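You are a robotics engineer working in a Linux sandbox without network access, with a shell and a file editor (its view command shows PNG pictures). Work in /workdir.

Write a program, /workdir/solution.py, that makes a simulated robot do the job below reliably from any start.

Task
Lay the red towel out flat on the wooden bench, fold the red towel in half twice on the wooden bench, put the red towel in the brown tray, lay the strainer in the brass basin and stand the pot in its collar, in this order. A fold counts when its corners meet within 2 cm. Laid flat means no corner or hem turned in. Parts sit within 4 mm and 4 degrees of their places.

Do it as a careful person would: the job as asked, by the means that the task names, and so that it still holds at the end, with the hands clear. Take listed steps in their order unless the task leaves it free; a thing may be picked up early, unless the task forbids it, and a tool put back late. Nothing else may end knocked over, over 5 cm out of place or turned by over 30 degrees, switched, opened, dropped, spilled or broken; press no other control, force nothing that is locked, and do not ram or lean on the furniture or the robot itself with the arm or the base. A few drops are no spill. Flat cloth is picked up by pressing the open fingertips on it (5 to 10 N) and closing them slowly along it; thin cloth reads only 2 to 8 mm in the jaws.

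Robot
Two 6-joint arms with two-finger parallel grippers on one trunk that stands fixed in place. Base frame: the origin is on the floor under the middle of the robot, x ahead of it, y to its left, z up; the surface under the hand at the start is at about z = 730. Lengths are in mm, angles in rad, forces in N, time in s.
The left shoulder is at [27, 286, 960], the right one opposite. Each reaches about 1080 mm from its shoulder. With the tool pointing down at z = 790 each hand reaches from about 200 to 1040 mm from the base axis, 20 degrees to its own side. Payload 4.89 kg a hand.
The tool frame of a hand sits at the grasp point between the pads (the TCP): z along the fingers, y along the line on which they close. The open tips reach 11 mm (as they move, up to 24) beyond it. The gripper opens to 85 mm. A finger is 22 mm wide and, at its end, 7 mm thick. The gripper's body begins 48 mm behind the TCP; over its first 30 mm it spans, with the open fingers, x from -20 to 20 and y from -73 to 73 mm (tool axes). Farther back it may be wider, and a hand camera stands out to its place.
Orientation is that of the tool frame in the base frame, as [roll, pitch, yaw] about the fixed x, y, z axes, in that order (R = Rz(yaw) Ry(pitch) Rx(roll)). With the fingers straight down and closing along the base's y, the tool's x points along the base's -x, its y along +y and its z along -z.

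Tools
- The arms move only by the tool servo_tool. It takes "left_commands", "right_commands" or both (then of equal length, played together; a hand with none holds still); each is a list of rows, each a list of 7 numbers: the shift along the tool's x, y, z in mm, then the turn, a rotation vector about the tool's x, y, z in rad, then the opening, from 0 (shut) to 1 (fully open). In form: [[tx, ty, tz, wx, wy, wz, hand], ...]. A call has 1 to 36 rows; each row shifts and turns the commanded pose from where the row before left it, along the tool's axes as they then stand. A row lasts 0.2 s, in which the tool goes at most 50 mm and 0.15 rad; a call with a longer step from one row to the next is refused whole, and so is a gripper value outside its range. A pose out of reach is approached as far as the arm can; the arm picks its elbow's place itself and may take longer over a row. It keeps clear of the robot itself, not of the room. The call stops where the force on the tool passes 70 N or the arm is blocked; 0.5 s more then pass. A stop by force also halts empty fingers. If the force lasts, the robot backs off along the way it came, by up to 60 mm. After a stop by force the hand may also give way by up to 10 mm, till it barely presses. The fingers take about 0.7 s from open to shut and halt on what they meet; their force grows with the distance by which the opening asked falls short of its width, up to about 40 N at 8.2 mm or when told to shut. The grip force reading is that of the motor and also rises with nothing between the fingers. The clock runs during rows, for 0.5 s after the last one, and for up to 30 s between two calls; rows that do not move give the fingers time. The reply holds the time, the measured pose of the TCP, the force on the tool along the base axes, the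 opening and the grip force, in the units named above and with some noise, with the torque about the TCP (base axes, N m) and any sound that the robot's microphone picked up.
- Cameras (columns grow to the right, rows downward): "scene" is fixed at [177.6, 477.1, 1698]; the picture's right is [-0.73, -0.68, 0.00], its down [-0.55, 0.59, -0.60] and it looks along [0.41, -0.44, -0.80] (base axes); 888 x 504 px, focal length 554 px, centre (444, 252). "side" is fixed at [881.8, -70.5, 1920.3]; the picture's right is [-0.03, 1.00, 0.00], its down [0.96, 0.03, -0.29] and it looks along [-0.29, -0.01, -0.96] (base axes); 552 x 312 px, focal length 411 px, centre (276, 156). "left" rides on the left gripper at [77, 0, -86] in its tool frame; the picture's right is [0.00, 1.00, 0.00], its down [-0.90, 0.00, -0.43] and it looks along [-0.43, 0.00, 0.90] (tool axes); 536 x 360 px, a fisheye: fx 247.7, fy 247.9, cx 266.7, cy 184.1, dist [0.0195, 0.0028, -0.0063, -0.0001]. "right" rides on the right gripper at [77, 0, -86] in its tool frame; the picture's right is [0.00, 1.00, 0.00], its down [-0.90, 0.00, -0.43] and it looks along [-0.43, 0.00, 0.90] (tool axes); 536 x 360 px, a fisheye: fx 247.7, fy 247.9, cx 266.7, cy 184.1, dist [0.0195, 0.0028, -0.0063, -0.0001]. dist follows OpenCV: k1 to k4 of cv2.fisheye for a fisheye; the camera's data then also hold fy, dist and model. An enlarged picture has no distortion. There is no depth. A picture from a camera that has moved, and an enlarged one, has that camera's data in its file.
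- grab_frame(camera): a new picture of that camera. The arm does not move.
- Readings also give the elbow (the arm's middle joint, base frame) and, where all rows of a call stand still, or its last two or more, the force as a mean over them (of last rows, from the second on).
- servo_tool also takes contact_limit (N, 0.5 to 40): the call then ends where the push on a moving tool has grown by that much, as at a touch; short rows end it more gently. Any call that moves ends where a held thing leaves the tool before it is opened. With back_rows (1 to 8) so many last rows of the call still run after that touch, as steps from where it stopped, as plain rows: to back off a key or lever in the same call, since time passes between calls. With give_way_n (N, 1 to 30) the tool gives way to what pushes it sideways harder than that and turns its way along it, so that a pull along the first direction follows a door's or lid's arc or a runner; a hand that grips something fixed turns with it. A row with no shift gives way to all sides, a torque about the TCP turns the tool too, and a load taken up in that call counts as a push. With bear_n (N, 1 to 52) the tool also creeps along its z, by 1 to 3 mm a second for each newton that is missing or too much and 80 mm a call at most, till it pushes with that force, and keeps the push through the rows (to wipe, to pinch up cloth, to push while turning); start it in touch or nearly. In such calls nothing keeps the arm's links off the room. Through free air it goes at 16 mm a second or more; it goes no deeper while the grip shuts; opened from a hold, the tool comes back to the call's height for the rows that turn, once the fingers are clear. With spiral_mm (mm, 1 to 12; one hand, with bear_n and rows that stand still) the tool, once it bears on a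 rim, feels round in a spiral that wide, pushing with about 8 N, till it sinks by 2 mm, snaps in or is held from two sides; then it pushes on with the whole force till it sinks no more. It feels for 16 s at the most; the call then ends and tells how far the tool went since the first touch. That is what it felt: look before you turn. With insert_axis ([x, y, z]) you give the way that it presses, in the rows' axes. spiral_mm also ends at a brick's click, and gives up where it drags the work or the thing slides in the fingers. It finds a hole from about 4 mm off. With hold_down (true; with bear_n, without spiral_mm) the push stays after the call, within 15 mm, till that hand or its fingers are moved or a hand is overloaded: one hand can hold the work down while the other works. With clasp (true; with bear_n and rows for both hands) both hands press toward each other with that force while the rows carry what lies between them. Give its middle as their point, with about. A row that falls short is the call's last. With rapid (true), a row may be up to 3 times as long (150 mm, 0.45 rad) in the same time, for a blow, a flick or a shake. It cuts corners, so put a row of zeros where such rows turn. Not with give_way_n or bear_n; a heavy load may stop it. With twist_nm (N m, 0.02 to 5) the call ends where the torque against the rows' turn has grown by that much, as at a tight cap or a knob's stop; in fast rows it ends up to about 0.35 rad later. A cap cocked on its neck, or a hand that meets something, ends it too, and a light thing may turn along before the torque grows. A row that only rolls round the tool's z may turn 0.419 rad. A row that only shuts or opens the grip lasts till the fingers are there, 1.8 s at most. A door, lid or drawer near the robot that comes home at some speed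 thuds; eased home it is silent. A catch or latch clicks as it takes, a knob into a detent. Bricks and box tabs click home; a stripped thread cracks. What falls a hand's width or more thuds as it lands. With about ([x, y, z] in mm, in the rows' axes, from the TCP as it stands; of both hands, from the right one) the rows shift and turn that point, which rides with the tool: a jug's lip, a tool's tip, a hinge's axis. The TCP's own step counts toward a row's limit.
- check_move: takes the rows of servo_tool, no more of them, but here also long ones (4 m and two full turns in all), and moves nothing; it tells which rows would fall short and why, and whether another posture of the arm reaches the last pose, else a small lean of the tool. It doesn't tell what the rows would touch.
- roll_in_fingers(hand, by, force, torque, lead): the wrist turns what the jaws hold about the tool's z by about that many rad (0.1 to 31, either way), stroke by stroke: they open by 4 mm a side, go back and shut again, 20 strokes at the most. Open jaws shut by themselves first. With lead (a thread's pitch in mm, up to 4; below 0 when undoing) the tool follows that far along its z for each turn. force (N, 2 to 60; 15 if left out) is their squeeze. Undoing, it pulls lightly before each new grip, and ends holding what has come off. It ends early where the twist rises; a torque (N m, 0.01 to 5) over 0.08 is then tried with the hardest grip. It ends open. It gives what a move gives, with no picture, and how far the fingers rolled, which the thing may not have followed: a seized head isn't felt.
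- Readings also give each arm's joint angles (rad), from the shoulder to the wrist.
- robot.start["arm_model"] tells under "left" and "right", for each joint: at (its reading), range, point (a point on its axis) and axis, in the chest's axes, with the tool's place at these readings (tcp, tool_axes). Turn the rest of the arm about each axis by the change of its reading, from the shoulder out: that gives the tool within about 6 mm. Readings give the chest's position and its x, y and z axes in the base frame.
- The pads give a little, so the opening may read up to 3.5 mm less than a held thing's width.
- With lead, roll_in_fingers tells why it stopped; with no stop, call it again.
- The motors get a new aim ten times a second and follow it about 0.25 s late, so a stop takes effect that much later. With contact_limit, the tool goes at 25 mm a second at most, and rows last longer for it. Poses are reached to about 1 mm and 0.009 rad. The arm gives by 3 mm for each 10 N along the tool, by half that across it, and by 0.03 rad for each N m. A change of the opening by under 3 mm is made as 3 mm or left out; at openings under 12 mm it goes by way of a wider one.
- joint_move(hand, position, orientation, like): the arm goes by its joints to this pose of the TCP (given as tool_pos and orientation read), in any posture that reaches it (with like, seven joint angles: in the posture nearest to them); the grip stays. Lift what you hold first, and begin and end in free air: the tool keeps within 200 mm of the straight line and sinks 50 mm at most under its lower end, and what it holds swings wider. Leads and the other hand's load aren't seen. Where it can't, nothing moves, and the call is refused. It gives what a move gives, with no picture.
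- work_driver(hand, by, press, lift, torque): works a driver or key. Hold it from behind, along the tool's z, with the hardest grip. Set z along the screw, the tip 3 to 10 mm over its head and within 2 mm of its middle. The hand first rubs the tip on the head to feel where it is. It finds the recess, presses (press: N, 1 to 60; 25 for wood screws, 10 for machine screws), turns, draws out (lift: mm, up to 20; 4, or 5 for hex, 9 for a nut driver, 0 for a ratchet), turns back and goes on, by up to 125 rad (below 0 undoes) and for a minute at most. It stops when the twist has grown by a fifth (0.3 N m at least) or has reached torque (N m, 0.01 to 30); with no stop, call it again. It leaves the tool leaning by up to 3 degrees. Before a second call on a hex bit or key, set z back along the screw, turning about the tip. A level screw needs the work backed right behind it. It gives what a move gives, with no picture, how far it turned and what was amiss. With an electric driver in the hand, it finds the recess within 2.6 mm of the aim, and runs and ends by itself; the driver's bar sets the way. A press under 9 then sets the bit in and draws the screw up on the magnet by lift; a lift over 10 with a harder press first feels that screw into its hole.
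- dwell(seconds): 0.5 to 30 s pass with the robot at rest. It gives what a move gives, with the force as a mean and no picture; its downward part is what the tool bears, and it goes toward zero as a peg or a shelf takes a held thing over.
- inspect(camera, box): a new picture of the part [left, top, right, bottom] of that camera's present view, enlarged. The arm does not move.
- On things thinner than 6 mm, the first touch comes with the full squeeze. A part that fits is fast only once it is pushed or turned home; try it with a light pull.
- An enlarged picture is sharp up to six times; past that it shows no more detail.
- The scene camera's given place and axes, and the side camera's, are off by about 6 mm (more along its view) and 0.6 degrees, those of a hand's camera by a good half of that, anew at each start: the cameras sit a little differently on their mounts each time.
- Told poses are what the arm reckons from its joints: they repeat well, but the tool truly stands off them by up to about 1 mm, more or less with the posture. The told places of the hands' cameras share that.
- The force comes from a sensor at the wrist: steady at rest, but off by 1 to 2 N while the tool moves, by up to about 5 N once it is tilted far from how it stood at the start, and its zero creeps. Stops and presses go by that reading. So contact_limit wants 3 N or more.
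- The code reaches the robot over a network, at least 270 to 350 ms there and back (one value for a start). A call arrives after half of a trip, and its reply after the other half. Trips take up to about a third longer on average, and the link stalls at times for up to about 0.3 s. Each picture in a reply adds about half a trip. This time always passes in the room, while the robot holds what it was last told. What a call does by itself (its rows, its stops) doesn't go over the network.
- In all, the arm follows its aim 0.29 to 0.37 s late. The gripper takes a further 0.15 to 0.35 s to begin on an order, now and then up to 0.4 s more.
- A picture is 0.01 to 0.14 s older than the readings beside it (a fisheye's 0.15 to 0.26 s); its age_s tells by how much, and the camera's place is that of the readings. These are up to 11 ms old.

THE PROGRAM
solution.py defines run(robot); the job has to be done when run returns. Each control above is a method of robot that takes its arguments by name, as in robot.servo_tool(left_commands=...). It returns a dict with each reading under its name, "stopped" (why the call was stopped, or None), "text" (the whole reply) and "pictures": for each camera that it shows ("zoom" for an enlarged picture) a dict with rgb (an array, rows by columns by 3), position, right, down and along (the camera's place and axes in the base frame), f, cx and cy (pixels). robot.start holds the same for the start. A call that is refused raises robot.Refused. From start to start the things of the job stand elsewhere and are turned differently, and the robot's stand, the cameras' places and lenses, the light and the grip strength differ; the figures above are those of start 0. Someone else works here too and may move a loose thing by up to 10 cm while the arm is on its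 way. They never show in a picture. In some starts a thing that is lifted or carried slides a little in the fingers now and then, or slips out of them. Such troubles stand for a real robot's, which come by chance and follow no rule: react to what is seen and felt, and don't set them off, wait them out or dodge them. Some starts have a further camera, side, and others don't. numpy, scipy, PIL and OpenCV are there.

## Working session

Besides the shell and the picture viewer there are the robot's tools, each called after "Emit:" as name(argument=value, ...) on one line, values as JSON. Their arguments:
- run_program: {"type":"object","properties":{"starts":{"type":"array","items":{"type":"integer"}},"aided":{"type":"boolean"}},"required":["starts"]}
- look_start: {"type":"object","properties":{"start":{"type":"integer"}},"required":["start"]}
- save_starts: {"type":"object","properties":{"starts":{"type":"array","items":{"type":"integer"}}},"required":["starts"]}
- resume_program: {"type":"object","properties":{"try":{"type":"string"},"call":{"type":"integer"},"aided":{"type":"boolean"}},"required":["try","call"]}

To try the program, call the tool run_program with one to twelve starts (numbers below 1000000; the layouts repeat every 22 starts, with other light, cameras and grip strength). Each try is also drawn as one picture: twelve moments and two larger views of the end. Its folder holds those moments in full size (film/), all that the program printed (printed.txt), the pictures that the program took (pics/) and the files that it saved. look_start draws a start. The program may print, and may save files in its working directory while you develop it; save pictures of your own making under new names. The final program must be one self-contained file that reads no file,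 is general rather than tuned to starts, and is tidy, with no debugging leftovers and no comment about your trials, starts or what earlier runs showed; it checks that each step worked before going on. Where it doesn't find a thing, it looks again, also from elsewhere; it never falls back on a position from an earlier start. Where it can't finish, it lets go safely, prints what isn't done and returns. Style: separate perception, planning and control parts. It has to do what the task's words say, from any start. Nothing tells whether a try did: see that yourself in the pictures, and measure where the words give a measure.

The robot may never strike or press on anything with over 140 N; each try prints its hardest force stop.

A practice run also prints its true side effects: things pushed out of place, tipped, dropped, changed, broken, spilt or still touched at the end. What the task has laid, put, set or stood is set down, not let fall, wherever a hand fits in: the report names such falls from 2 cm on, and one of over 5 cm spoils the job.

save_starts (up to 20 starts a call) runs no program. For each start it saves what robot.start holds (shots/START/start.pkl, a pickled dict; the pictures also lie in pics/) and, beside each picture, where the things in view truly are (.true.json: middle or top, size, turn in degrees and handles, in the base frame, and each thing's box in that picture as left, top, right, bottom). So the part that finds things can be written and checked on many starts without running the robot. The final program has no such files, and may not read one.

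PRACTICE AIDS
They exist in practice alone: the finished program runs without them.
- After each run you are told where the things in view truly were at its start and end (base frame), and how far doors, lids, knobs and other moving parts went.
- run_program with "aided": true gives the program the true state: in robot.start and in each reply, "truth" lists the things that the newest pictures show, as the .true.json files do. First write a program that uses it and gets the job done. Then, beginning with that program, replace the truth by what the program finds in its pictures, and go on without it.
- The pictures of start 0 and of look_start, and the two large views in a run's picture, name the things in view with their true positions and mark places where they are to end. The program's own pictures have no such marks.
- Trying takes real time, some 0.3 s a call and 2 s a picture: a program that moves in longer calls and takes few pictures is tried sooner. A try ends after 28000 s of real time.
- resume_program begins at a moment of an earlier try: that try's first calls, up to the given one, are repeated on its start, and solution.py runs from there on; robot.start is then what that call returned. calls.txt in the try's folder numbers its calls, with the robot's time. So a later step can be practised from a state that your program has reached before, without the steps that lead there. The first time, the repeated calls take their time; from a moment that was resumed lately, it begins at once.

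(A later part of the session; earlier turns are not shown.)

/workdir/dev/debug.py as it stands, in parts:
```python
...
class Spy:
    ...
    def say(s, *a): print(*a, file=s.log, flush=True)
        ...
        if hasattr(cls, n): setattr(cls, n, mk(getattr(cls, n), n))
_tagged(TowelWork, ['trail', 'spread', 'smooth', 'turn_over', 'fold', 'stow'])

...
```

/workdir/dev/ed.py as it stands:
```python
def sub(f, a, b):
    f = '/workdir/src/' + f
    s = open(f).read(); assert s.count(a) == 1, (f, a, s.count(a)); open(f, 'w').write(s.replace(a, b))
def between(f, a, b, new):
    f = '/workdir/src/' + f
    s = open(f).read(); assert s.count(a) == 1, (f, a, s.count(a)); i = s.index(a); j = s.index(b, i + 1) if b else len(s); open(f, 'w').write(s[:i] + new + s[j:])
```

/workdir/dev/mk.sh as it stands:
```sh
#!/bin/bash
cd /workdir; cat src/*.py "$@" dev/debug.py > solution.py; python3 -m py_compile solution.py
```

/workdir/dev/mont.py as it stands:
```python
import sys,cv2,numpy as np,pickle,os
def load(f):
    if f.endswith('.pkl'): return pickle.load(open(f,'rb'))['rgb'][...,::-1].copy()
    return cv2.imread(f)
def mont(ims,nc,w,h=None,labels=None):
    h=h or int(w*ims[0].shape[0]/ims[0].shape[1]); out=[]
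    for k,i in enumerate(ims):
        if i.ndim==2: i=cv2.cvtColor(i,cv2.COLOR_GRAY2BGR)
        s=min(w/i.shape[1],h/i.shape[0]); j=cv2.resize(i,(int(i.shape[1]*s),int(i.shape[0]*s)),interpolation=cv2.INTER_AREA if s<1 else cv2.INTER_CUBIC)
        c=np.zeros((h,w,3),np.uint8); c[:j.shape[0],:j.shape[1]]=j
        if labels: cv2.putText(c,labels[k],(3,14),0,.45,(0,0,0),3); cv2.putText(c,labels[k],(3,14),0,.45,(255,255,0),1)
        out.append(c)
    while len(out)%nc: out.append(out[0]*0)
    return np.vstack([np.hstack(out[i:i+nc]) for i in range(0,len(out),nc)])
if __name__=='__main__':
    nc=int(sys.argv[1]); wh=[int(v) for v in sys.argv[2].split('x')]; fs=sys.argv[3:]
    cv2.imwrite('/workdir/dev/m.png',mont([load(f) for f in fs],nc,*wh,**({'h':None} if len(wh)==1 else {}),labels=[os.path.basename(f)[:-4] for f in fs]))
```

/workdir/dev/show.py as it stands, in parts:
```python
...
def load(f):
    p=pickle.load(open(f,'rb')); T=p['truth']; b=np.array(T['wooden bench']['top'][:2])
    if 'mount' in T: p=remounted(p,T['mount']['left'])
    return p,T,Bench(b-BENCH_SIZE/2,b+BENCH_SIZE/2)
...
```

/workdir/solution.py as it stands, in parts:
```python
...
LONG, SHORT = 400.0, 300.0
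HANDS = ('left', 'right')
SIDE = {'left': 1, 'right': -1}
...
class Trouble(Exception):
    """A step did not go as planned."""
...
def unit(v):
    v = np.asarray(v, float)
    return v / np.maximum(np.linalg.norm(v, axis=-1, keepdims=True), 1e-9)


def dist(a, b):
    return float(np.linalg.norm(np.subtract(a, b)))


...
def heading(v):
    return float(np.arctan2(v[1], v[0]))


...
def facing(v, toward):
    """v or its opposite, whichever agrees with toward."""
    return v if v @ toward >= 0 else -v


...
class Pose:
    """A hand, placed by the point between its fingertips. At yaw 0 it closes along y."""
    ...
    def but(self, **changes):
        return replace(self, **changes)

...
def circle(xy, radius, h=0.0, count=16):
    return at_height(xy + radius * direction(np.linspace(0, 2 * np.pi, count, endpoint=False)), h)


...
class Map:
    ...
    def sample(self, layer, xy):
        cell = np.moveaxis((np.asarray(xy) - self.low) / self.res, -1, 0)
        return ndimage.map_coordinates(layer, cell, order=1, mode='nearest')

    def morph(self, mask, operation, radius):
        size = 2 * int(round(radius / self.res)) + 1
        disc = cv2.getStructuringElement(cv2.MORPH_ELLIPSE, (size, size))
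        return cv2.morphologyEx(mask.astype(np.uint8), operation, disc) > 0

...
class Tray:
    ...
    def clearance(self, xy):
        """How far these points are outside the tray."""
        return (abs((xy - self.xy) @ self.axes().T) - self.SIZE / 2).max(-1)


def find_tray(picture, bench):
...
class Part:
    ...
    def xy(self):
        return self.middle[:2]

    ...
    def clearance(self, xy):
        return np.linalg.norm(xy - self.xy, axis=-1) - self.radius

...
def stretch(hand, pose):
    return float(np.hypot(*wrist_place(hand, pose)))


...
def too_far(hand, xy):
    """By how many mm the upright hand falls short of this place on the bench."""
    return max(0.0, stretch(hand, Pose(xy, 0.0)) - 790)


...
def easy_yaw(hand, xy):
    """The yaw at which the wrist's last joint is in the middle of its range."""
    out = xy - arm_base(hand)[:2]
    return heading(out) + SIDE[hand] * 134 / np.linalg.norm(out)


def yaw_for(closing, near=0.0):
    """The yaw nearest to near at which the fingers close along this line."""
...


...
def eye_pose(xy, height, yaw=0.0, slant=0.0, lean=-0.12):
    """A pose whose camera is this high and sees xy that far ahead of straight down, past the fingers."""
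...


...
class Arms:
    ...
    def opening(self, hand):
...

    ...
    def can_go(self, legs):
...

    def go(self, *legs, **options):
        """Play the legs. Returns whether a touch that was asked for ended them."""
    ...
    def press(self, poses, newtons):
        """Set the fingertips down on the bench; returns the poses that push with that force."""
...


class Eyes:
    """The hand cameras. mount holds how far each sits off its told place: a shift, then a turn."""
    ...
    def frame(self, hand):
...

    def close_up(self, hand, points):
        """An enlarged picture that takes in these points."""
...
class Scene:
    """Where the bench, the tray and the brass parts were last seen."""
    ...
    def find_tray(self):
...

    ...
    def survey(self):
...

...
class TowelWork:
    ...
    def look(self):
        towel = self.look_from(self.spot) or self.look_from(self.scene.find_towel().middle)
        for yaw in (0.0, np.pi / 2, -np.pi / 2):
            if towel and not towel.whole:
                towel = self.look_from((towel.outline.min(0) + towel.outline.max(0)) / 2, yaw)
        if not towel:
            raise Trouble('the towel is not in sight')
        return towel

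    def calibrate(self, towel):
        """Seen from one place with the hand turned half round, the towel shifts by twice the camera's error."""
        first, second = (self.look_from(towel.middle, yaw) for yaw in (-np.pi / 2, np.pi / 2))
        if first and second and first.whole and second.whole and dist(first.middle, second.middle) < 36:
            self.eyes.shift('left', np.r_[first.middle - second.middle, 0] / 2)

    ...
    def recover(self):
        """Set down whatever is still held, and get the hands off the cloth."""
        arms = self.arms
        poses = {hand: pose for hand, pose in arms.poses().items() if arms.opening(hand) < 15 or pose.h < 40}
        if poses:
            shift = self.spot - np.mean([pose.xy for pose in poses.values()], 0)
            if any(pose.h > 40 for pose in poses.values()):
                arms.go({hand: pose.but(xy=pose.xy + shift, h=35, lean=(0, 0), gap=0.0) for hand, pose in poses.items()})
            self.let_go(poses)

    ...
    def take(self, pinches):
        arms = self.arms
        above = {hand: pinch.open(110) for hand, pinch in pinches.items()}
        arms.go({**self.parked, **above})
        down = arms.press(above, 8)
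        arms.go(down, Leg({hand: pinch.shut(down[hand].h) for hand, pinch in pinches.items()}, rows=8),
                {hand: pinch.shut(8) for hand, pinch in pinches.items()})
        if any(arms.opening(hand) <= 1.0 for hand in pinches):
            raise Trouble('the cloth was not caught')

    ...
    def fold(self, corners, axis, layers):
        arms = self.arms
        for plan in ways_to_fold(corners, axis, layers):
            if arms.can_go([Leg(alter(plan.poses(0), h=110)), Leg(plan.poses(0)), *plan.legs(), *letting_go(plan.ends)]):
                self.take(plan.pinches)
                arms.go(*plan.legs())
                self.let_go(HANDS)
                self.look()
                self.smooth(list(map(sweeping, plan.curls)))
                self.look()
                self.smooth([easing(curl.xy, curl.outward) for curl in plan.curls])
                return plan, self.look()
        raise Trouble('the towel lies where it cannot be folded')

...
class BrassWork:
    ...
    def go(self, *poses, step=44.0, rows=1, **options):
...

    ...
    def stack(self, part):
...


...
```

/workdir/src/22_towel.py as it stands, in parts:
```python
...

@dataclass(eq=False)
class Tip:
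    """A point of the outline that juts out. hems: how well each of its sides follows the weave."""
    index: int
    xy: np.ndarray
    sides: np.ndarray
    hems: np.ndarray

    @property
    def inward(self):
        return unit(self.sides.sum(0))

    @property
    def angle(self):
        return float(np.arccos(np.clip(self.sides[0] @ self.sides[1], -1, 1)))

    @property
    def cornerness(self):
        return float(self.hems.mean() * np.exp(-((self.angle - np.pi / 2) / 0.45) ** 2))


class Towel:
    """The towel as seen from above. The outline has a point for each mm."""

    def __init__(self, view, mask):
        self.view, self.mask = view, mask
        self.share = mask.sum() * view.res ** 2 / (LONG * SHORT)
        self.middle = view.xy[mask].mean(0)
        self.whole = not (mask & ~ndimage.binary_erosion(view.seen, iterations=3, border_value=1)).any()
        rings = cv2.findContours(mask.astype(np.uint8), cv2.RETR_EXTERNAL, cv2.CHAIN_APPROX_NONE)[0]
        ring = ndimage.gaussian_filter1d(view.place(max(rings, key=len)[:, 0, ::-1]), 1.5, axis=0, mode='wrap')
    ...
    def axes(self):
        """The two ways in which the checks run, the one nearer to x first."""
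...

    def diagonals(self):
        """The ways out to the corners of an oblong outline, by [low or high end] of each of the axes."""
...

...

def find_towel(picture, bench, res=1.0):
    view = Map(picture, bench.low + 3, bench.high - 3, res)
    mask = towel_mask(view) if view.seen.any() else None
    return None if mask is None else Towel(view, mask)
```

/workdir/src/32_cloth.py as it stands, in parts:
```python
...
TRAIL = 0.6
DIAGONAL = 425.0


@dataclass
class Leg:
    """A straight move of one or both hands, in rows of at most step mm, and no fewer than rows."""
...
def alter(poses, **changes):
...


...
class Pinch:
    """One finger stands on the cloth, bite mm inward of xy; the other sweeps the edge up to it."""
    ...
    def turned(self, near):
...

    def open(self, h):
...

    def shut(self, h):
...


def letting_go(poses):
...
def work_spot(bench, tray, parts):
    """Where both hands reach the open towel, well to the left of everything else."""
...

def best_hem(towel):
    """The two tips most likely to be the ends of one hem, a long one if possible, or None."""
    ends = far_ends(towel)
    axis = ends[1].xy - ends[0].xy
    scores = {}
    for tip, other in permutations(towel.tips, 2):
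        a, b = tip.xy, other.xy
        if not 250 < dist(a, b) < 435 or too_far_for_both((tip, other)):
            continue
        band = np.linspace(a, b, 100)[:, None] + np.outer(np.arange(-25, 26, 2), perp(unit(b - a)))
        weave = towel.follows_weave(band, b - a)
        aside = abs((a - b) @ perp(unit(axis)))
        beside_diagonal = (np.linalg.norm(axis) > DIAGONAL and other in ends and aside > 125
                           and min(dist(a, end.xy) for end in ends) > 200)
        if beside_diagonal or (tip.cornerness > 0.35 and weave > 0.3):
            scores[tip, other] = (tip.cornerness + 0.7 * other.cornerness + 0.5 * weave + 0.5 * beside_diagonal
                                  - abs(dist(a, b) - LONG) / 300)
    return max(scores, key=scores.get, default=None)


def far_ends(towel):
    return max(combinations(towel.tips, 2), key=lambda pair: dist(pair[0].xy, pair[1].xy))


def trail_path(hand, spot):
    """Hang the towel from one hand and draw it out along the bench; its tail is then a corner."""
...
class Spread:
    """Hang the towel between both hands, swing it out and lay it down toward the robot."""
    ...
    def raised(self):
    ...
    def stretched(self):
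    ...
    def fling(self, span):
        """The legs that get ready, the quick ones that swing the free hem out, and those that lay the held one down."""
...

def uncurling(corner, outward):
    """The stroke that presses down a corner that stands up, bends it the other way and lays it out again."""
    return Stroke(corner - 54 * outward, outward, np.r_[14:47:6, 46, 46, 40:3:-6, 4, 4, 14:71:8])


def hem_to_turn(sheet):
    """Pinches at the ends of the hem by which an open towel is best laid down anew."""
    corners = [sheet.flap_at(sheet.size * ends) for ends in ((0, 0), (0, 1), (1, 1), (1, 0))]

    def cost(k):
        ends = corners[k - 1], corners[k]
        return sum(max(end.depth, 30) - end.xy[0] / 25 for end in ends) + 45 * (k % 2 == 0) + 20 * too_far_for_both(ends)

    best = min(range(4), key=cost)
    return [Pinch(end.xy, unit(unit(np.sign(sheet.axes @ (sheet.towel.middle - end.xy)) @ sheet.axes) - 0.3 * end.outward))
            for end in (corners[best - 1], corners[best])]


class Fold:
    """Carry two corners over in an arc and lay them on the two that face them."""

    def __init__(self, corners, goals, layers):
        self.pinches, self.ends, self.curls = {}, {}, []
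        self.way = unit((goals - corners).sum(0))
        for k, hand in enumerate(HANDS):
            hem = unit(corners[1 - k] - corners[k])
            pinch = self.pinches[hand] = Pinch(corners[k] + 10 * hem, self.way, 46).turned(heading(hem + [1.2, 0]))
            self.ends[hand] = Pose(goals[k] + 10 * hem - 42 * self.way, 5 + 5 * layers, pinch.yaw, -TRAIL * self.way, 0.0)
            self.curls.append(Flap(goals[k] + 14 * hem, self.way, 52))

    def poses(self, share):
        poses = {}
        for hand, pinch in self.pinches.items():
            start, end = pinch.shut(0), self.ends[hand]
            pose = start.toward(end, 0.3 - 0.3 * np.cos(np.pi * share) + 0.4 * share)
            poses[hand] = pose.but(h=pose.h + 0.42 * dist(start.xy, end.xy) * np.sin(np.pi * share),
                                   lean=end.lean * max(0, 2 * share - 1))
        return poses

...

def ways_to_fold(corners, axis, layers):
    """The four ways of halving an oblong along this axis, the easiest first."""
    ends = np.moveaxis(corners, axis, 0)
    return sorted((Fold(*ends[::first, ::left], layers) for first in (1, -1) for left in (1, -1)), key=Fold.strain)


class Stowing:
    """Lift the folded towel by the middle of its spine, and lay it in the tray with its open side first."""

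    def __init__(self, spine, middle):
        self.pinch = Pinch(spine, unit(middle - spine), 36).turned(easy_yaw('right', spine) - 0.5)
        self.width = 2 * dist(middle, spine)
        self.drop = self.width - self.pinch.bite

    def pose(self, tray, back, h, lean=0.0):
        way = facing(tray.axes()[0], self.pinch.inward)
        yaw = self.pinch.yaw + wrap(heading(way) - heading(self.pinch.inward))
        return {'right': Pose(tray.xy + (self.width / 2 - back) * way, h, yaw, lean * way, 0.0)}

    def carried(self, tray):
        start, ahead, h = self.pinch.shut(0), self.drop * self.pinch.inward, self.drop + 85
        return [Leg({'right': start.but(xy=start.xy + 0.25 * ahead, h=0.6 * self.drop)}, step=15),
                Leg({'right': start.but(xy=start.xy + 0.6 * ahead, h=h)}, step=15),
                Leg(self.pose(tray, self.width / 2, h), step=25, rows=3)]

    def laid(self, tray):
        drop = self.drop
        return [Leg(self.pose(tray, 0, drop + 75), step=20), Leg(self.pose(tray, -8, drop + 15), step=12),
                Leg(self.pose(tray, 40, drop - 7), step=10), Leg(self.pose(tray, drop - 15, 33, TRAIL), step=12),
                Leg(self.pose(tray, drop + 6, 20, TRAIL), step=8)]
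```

View /workdir/dev/m.png

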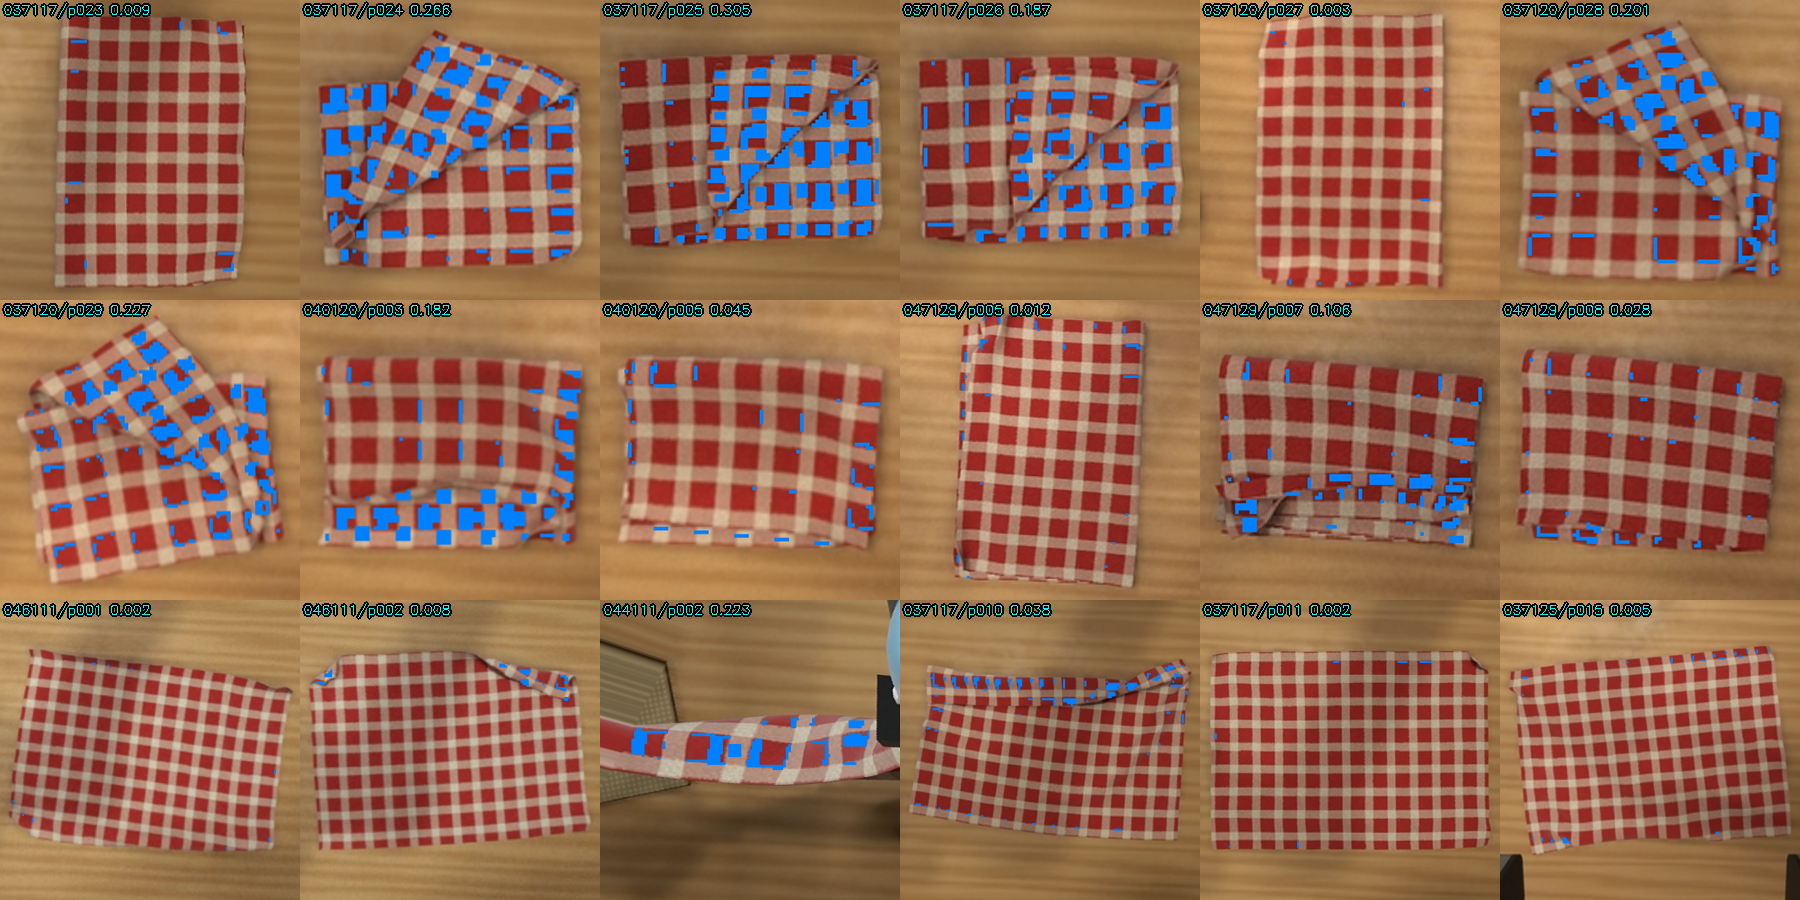

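```bash
cd /workdir && python3 - <<'E'
exec(open('dev/ed.py').read())
between('22_towel.py','@dataclass\nclass Flap','def find_towel(','''class Checks:
    """The grid of checks that fits the towel's upper face; it may bend like a polynomial of this degree."""
    PITCH = 33.5

    def __init__(self, towel, degree):
        self.towel, view = towel, towel.view
        self.xy, self.red, body, self.inner = (layer[::3, ::3] for layer in (
            view.xy, view.red, *(view.morph(towel.mask, cv2.MORPH_ERODE, rim) for rim in (3, 1 + 7 * degree))))
        self.counts, self.strength = map(np.array, zip(*(self.count(way, degree) for way in towel.axes())))
        redness = np.cos(2 * np.pi * self.counts).min(0)
        checks, stripes = body & (redness > 0.45), body & (redness < -0.45)
        is_red = self.red > (np.median(self.red[checks]) + np.percentile(self.red[stripes], 70)) / 2
        self.sure, self.amiss = checks | stripes, (checks & ~is_red) | (stripes & is_red)

    def count(self, way, degree):
        """The running number of checks along way, and how strongly the picture shows them."""
        inner, turn = self.inner, 2j * np.pi
        red = (self.red - self.red[inner].mean()) * inner
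        x, y = np.moveaxis((self.xy - self.towel.middle) / 200, -1, 0)
        warps = np.stack([x ** i * y ** j for i in range(degree + 1) for j in range(degree + 1 - i)][1:], -1)
        count = self.xy @ way / self.PITCH
        wave = ndimage.gaussian_filter(red * np.exp(-turn * count), 5) * inner
        steps = np.concatenate([(np.roll(wave, 1, axis) * wave.conj())[inner] for axis in (0, 1)])
        terms = np.concatenate([(np.roll(warps, 1, axis) - warps)[inner] for axis in (0, 1)])
        fit = np.linalg.lstsq(terms * abs(steps)[:, None], np.angle(steps) * abs(steps), rcond=None)[0]
        count += warps @ fit / (2 * np.pi)
        wave = red * np.exp(-turn * count)
        ripple = np.angle(ndimage.gaussian_filter(wave, 7) / wave.sum()) if degree > 1 else 0
        return count + (np.angle(wave.sum()) + ripple) / (2 * np.pi), abs(wave.sum()) / abs(red).sum()

    def at(self, xy):
        view = self.towel.view
        return np.array([view.sample(counts, view.low + (xy - view.low) / 3) for counts in self.counts])

    def disorder(self, xy=(0, 0), radius=np.inf):
        """The share of the face, within radius of xy, that breaks the grid: another layer shows there."""
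        near = np.linalg.norm(self.xy - xy, axis=-1) < radius
        return self.amiss[near].sum() / (self.sure[near].sum() + 1)


@dataclass
class Flap:
    """A place of the outline beyond which depth mm of cloth are missing: turned in, over or under."""
    xy: np.ndarray
    outward: np.ndarray
    depth: float


class Sheet:
    """A towel that lies mostly open. Counting its checks tells which part of the cloth each outline point is."""
    CHECKS = np.array([8.82, 12.32])
    HEM_PHASE = np.array([0.28, 0.19])
    SIZE = CHECKS * Checks.PITCH
    CORNERS = SIZE * [[0, 0], [0, 1], [1, 1], [1, 0]]

    def __init__(self, towel):
        self.towel, self.checks = towel, Checks(towel, 3)
        counts = self.checks.at(towel.outline)
        short_first = np.argsort(np.ptp(counts, axis=1))
        self.axes = towel.axes()[short_first]
        self.cloth = Checks.PITCH * np.stack(list(map(self.from_hem, counts[short_first], self.CHECKS, self.HEM_PHASE)), 1)
        self.regular = self.checks.strength.min() > 0.33 and all(np.ptp(self.cloth, axis=0) < self.SIZE + 35)
        self.flaps = self.find_flaps()
        self.missing = sum(flap.depth for flap in self.flaps)
        self.worst = max((flap.depth for flap in self.flaps), default=0.0)

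    @staticmethod
    def from_hem(counts, total, phase):
        """The counts from the place where the first hem must be, whichever way round the pattern lies."""
        hems = (np.floor(counts.min()) + np.arange(-5, 4)[:, None] + [phase, -(phase + total) % 1]).reshape(-1, 1)
        beyond = np.maximum(hems - counts, counts - hems - total)
        on_hem = np.maximum((abs(beyond) < 0.07).sum(1) - 60, 0)
        off_centre = abs(hems[:, 0] + total / 2 - counts.mean())
        return counts - hems[np.argmax(on_hem - (beyond > 0.12).sum(1) - off_centre)]

    def flap_at(self, place):
        """The cloth that is missing between the outline and this place on the towel's rim."""
        nearest = np.argmin(np.linalg.norm(self.cloth - place, axis=1))
        depth = -cv2.pointPolygonTest(self.cloth.astype(np.float32), tuple(map(float, place)), True)
        normal = np.trunc(2.001 * (place / self.SIZE - 0.5))
        outward = unit(max(depth, 0) * unit(place - self.cloth[nearest]) + 6 * normal)
        rounding = np.interp(np.linalg.norm(self.CORNERS - place, axis=1).min(), [0, 25], [5, 0])
        return Flap(self.towel.outline[nearest], outward @ self.axes, depth - rounding)

    def find_flaps(self):
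        rim = np.vstack([np.linspace(self.CORNERS[k - 1], self.CORNERS[k], 30, endpoint=False) for k in range(4)])
        flaps = []
        for flap in sorted(map(self.flap_at, rim), key=lambda flap: -flap.depth):
            if flap.depth > 7.5 and all(dist(flap.xy, other.xy) > max(45, other.depth) for other in flaps):
                flaps.append(flap)
        return flaps

    def flaps_on_top(self):
        """Those that break the grid of checks, and those at the near hem, where the hands let go."""
        return [flap for flap in self.flaps
                if flap.outward[0] < -0.3 or self.checks.disorder(flap.xy, flap.depth + 12) > 0.06]


def read_sheet(towel):
    sheet = Sheet(towel) if towel.share > 0.72 else None
    return sheet if sheet and sheet.regular else None


def is_folded(towel, times):
    """Whether the towel has the size that so many folds give it, and one even layer on top."""
    size = np.sort(np.ptp(towel.outline @ towel.axes().T, axis=0)) - sorted([LONG / 2, SHORT / times])
    return all(abs(size - 10) < 20) and towel.share * 2 ** times > 0.9 and Checks(towel, 1).disorder() < 0.04 * times


def corner_heights(from_left, from_right):
    """How high the corners stand, by two views that are as far apart along y as they are high."""
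    shift = (from_right.corners() - from_left.corners())[..., 1]
    return shift - shift.min()


''')
sub('32_cloth.py','''[sheet.flap_at(sheet.size * ends) for ends in ((0, 0), (0, 1), (1, 1), (1, 0))]''','list(map(sheet.flap_at, sheet.CORNERS))')
sub('32_cloth.py','sum(max(end.depth, 30) -','sum(max(end.depth, 27) -')
between('32_cloth.py','@dataclass\nclass Stroke','def uncurling','''@dataclass
class Stroke:
    """One finger stands on the cloth; the other slides outward and back as the hand opens to these gaps.
    rise is the slope by which it goes more lightly."""
    stand: np.ndarray
    outward: np.ndarray
    gaps: np.ndarray
    rise: float = 0.0

    def ends(self):
        return self.stand + np.outer([0, max(self.gaps)], self.outward)

    def legs(self, hand):
        yaw = yaw_for(self.outward, easy_yaw(hand, self.stand))

        def at(gap, h):
            half = gap / 2 + 7
            lean = max(0.35 / half + half / 4000, self.rise)
            return {hand: Pose(self.stand + self.outward * gap / 2, h + half * lean, yaw, self.outward * lean, gap)}

        return [Leg(at(0, 45), rows=4), Leg(at(0, 12)), Leg(at(0, -1), step=6), *(Leg(at(gap, -1)) for gap in self.gaps),
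                Leg(at(self.gaps[-1], -1)), Leg(at(self.gaps[-1], 45))]


def sweeping(stand, outward, rise=0.0):
    """The stroke that sweeps out a flap that lies on top."""
    return Stroke(stand, outward, np.linspace(14, 76, 10), rise)


''')
between('32_cloth.py','''    def __init__(self, corners, goals, layers):''','    def poses(self, share)','''    def __init__(self, corners, goals, layers):
        self.pinches, self.ends, self.strokes = {}, {}, []
        way = self.way = unit((goals - corners).sum(0))
        for k, hand in enumerate(HANDS):
            hem = unit(corners[1 - k] - corners[k])
            # The second fold pushes the inner layer out, so the first one lays it that much aside.
            goal = goals[k] + 8 * hem + (4 * way + 8 * facing(hem, np.array([1, 0])) if layers == 1 else -3 * way)
            pinch = self.pinches[hand] = Pinch(corners[k] + 8 * hem, way, 40 + 2 * layers).turned(heading(hem + [1.2, 0]))
            self.ends[hand] = Pose(goal - pinch.bite * way, 5 + 5 * layers, pinch.yaw, -TRAIL * way, 0.0)
            self.strokes.append(sweeping(goal + 4 * hem - 72 * way, way, 0.035 * layers))

''')
between('32_cloth.py','def ways_to_fold','class Stowing','''def ways_to_fold(towel, layers):
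    """The ways of halving the towel, the easiest first: to either side, and the next time away from the robot."""
    corners = towel.corners()
    hems = (corners.swapaxes(0, 1), corners.swapaxes(0, 1)[::-1]) if layers == 1 else (corners,)
    return sorted((Fold(*ends[:, ::left], layers) for ends in hems for left in (1, -1)), key=Fold.strain)


''')
sub('32_cloth.py','''    def __init__(self, spine, middle):
        self.pinch''','''    def __init__(self, packet, opening):
        sides = max((packet.corners().mean(axis) for axis in (0, 1)), key=lambda sides: -dist(*sides))
        spine, middle = sides[np.argmin(sides @ opening)], sides.mean(0)
        self.pinch''')
E
cat > src/50_towel.py <<'E'
# ---------------------------------------------------------------------------
# The job: the towel
# ---------------------------------------------------------------------------

class TowelWork:
    """folds: the way in which each fold so far was laid; turns: how often the open towel was laid down anew."""

    def __init__(self, arms, eyes, scene):
        self.arms, self.eyes, self.scene, self.bench = arms, eyes, scene, scene.bench
        self.spot = self.last_held = work_spot(scene.bench, scene.tray, scene.parts.values())
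        self.parked = {hand: Pose(self.spot + [-60, SIDE[hand] * 470], 250) for hand in HANDS}
        self.folds, self.turns, self.at_tray = [], 0, False

    def hand_for(self, xy):
        return 'right' if stretch('left', Pose(xy, 0.0)) > 770 else 'left'

    def look_at(self, xy, yaw=0.0, aside=0.0):
        hand = 'left' if xy[1] > self.spot[1] - 250 else 'right'
        self.arms.go({**self.parked, hand: eye_pose(xy + [0, aside], 2 * abs(aside) or 500, yaw)})
        return find_towel(self.eyes.close_up(hand, circle(xy, 330)), self.bench)

    def look(self):
        towel = self.look_at(self.scene.tray.xy if self.at_tray else self.spot) or self.look_at(self.scene.find_towel().middle)
        for yaw in (0.0, np.pi / 2, -np.pi / 2):
            if towel and not towel.whole:
                towel = self.look_at((towel.outline.min(0) + towel.outline.max(0)) / 2, yaw)
        if not towel:
            raise Trouble('the towel is not in sight')
        return towel

    def calibrate(self, towel):
        """Seen from one place with the hand turned half round, the towel shifts by twice the camera's error."""
        first, second = (self.look_at(towel.middle, yaw) for yaw in (-np.pi / 2, np.pi / 2))
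        if first and second and first.whole and second.whole and dist(first.middle, second.middle) < 36:
            self.eyes.shift('left', np.r_[first.middle - second.middle, 0] / 2)

    def let_go(self, hands):
        self.arms.go(*letting_go(self.arms.poses(hands)))

    def recover(self):
        """Set down whatever is still held, and get the hands off the cloth."""
        arms = self.arms
        poses = {hand: pose for hand, pose in arms.poses().items() if arms.opening(hand) < 15 or pose.h < 40}
        if poses:
            shift = self.spot - np.mean([pose.xy for pose in poses.values()], 0)
            if any(pose.h > 40 for pose in poses.values()):
                over = {hand: pose.but(xy=pose.xy + shift, lean=(0, 0), gap=0.0) for hand, pose in poses.items()}
                arms.go(over, alter(over, h=35))
            self.let_go(poses)

    def take(self, pinches):
        arms = self.arms
        above = {hand: pinch.open(110) for hand, pinch in pinches.items()}
        arms.go({**self.parked, **above})
        down = arms.press(above, 8)
        arms.go(down, Leg({hand: pinch.shut(down[hand].h) for hand, pinch in pinches.items()}, rows=8),
                {hand: pinch.shut(down[hand].h + 9) for hand, pinch in pinches.items()})
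        if any(arms.opening(hand) <= 1.0 for hand in pinches):
            raise Trouble('the cloth was not caught')

    def trail(self, pinch, lift):
        hand = self.hand_for(pinch.xy)
        self.take({hand: pinch})
        self.arms.go({hand: pinch.shut(lift)}, *trail_path(hand, np.minimum(self.spot, self.bench.high - 310)))
        self.last_held, self.at_tray = self.arms.pose(hand).xy, False
        self.let_go([hand])

    def span(self):
        return dist(*(pose.xy for pose in self.arms.poses().values()))

    def spread(self, towel, pinches, slack):
        """Lay the towel down from these two pinches; with slack between them, draw it taut first."""
        arms, plan = self.arms, Spread(pinches, self.spot, towel.middle)
        self.take(plan.pinches)
        arms.go(alter(arms.poses(), h=90))
        if slack:
            arms.go(plan.raised())
            arms.go(plan.stretched(), contact_limit=4)
        ready, swing_out, land = plan.fling(self.span() - 15 * slack)
        arms.go(*ready)
        arms.go(*swing_out, rapid=True)
        arms.go(*land)
        self.let_go(HANDS)

    def unfold(self, towel):
        tips = [tip for tip in towel.tips if self.scene.clearance(tip.xy) > 45 and not too_far(self.hand_for(tip.xy), tip.xy)]
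        if len(tips) < 2:
            return self.trail(fetching(towel, self.scene), 430)
        hem, ends = best_hem(towel, tips), far_ends(tips)
        if hem or dist(ends[0].xy, ends[1].xy) > DIAGONAL:
            return self.spread(towel, [Pinch(tip.xy, tip.inward) for tip in hem or ends], slack=True)
        tip = max(tips, key=lambda tip: dist(tip.xy, self.last_held) + 150 * max(0, tip.cornerness - 0.15))
        return self.trail(Pinch(tip.xy, tip.inward).turned(0.0), 120)

    def stroke(self, strokes):
        """Make those of the strokes for which there is room, and look at what came of them."""
        strokes = [stroke for stroke in strokes if self.scene.clearance(stroke.ends()).min() > 35]
        for hand in HANDS:
            legs = [leg for stroke in strokes if self.hand_for(stroke.stand) == hand for leg in stroke.legs(hand)]
            if legs:
                self.arms.go({**self.parked, **alter(legs[0].goals, h=100)}, *legs)
        return self.look()

    def smooth(self, strokes):
        sheet = read_sheet(self.stroke(strokes))
        if not sheet:
            raise Trouble('the towel lies open no more')
        return sheet

    def sweep(self, sheet):
        """Sweep out the flaps on top for as long as that helps."""
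        for margin in (18, 26, 18, 26):
            before, flaps = sheet, sheet.flaps_on_top()[:5]
            if flaps:
                sheet = self.smooth([sweeping(flap.xy - flap.outward * (max(flap.depth, 22) + margin), flap.outward)
                                     for flap in flaps])
            if before.missing - sheet.missing <= 0.3 * sum(flap.depth for flap in flaps):
                break
        return sheet

    def curls(self, towel, height):
        """A stroke for each corner that stands higher than this."""
        views = [self.look_at(towel.middle, aside=aside) for aside in (200, -200)]
        if not all(views):
            raise Trouble('the towel is not where it was')
        standing = corner_heights(*views) > height
        return list(map(uncurling, towel.corners()[standing], towel.diagonals()[standing]))

    def flatten(self, sheet):
        """Smooth the open towel. Returns it as it then lies, and whether that is flat and in place for folding."""
        sheet, leeway = self.sweep(sheet), min(self.turns, 5)
        if sheet.worst > 24 or abs(sheet.axes[1][1]) < 0.95 or dist(sheet.towel.middle, self.spot) > 70:
            return sheet, False
        curls = self.curls(sheet.towel, 11)
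        for _ in range(2):
            if curls:
                sheet = self.smooth(curls)
                curls = self.curls(sheet.towel, 14 + leeway)
        return sheet, not curls and sheet.worst < 10 + leeway

    def fold(self, towel):
        arms = self.arms
        for plan in ways_to_fold(towel, len(self.folds) + 1):
            if arms.can_go([Leg(alter(plan.poses(0), h=110)), Leg(plan.poses(0)), *plan.legs(), *letting_go(plan.ends)]):
                self.take(plan.pinches)
                arms.go(*plan.legs())
                self.let_go(HANDS)
                self.folds.append(plan.way)
                return self.stroke(plan.strokes)
        raise Trouble('the towel lies where it cannot be folded')

    def stow(self, packet):
        arms, scene, plan = self.arms, self.scene, Stowing(packet, self.folds[-1])
        self.take({'right': plan.pinch})
        arms.go(*plan.carried(scene.tray))
        scene.tray, self.at_tray = find_tray(self.eyes.frame('right'), self.bench) or scene.tray, True
        arms.go(*plan.laid(scene.tray))
        self.let_go(['right'])
        scene.find_tray()

    def step(self):
        """Look at the towel and do the next thing that it needs. Returns whether it lies folded in the tray."""
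        towel = self.look()
        if self.folds and not is_folded(towel, len(self.folds)):
            self.folds = []
        if len(self.folds) == 2:
            if self.scene.tray.clearance(towel.outline).max() < -6:
                return True
            self.stow(towel)
        elif self.folds:
            self.fold(towel)
        elif sheet := read_sheet(towel):
            sheet, flat = self.flatten(sheet)
            if flat:
                self.fold(sheet.towel)
            else:
                self.turns += 1
                self.spread(sheet.towel, hem_to_turn(sheet), slack=False)
        else:
            self.unfold(towel)
        return False

    def do(self):
        self.calibrate(self.look())
        for _ in range(STEPS):
            try:
                if self.step():
                    return
            except Trouble:
                self.recover()
        raise Trouble('the towel would not go as it should')


E
python3 - <<'E'
exec(open('/workdir/dev/ed.py').read())
sub('50_towel.py','''        """Make those of the strokes for which there is room, and look at what came of them."""
''','''        """Make those of the strokes for which there is room."""
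''')
sub('50_towel.py','''*legs)
        return self.look()
''','''*legs)
''')
sub('50_towel.py','''        sheet = read_sheet(self.stroke(strokes))
''','''        self.stroke(strokes)
        sheet = read_sheet(self.look())
''')
sub('32_cloth.py','def best_hem(towel):','def best_hem(towel, tips):')
sub('32_cloth.py','ends = far_ends(towel)','ends = far_ends(tips)')
sub('32_cloth.py','permutations(towel.tips, 2)','permutations(tips, 2)')
sub('32_cloth.py','''def far_ends(towel):
    return max(combinations(towel.tips, 2), key=lambda pair: dist(pair[0].xy, pair[1].xy))
''','''def far_ends(tips):
    return max(combinations(tips, 2), key=lambda pair: dist(pair[0].xy, pair[1].xy))


def fetching(towel, scene):
    """A pinch on the towel's face, as far as can be from the tray's rim and from the brass parts."""
    places = towel.view.xy[towel.view.morph(towel.mask, cv2.MORPH_ERODE, 15)]
    room = np.min([abs(scene.tray.clearance(places)), *(part.clearance(places) for part in scene.parts.values())], 0)
    return Pinch(places[np.argmax(np.minimum(room, 70) - places[:, 0] / 100)] - [12, 0], np.array([1.0, 0.0])).turned(-0.5)
''')
sub('32_cloth.py','Stroke(corner - 54 * outward,','Stroke(corner - 49 * outward,')
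sub('32_cloth.py','DIAGONAL = 425.0\n','DIAGONAL = 425.0\nSTEPS = 40\n')
s=open('/workdir/dev/debug.py').read()
s=s.replace("['trail', 'spread', 'smooth', 'turn_over', 'fold', 'stow']","['trail', 'spread', 'stroke', 'curls', 'fold', 'stow']")
s+='''
def _logged(name, show):
    f = globals()[name]
    def g(*a, **k):
        r = f(*a, **k); SPY.say('--', name, show(r, *a)); return r
    globals()[name] = g
_logged('corner_heights', lambda r, *a: r.round().ravel())
_logged('is_folded', lambda r, t, n: (n, r, np.ptp(t.outline @ t.axes().T, axis=0).round(), round(t.share, 3), round(Checks(t, 1).disorder(), 3)))
_logged('read_sheet', lambda r, t: (round(t.share, 2), r and [(int(f.depth), int(np.degrees(heading(f.outward))), 'T' * any(f is g for g in r.flaps_on_top())) for f in r.flaps]))
'''
open('/workdir/dev/debug.py','w').write(s)
E
cat > dev/e32.py <<'E'
STEPS = 12
def run(robot):
    arms = Arms(robot); eyes = Eyes(robot, arms); scene = Scene(arms, eyes); scene.survey()
    TowelWork(arms, eyes, scene).do()
E
dev/mk.sh dev/e32.py; python3 -m pyflakes solution.py 2>/dev/null | head; python3 - <<'E'
exec(open('/workdir/dev/show.py').read().split("def draw")[0])
import time
for f in sorted(glob.glob('runs/047*/p*.pkl')+glob.glob('runs/046*/p*.pkl')+glob.glob('runs/037_start117/p02*.pkl')):
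    p,T,b=load(f); t0=time.time(); t=find_towel(p,b); s=read_sheet(t)
    print(f[5:25], '%.2f'%t.share, s and [(int(f.depth), int(np.degrees(heading(f.outward))), round(s.checks.disorder(f.xy,f.depth+12),2)) for f in s.flaps], is_folded(t,1), is_folded(t,2), round(time.time()-t0,2))
    if s: hem_to_turn(s); Spread(hem_to_turn(s),np.array([580,0]),t.middle).fling(340); ways_to_fold(t,1)[0].legs()
    else: ways_to_fold(t,2); Stowing(t,np.array([1,0]))
E
```

```text
037_start117/p020_sm 1.01 [] False False 0.56
037_start117/p021_fo 0.51 None True False 0.33
037_start117/p022_sm 0.51 None True False 0.29
037_start117/p023_sm 0.51 None True False 0.3
037_start117/p024_fo 0.28 None False False 0.24
037_start117/p025_sm 0.26 None False False 0.29
037_start117/p026_sm 0.25 None False False 0.3
037_start117/p027_st 0.35 None False False 0.3
037_start117/p028_st 0.33 None False False 0.24Traceback (most recent call last):
  File "<stdin>", line 4, in <module>
  File "<string>", line 193, in read_sheet
AttributeError: 'NoneType' object has no attribute 'share'
```

```bash
cd /workdir && python3 - <<'E'
exec(open('/workdir/dev/show.py').read().split("def draw")[0])
import time
for f in sorted(glob.glob('runs/047*/p*.pkl')+glob.glob('runs/046*/p*.pkl')):
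    p,T,b=load(f); t0=time.time(); t=find_towel(p,b); s=read_sheet(t)
    print(f[5:25], '%.2f'%t.share, s and [(int(f.depth), int(np.degrees(heading(f.outward))), round(s.checks.disorder(f.xy,f.depth+12),2)) for f in s.flaps], is_folded(t,1), is_folded(t,2), round(time.time()-t0,2))
E
```

```text
046_start111/p001_lo 0.95 [(34, -2, np.float64(0.01)), (28, 9, np.float64(0.01)), (22, -43, np.float64(0.03)), (19, -3, np.float64(0.0)), (14, -3, np.float64(0.0)), (9, 176, np.float64(0.0))] False False 0.54
046_start111/p002_lo 0.96 [(45, 177, np.float64(0.15)), (32, 167, np.float64(0.14)), (27, -140, np.float64(0.1)), (14, 179, np.float64(0.09))] False False 0.44
047_start129/p001_lo 1.04 [] False False 0.41
047_start129/p002_lo 1.04 [(8, 90, np.float64(0.11))] False False 0.4
047_start129/p003_lo 1.05 [] False False 0.51
047_start129/p004_sm 1.04 [] False False 0.58
047_start129/p005_sm 0.53 None True False 0.41
047_start129/p006_sm 0.53 None True False 0.41
047_start129/p007_sm 0.25 None False False 0.4
047_start129/p008_sm 0.28 None False True 0.37
```

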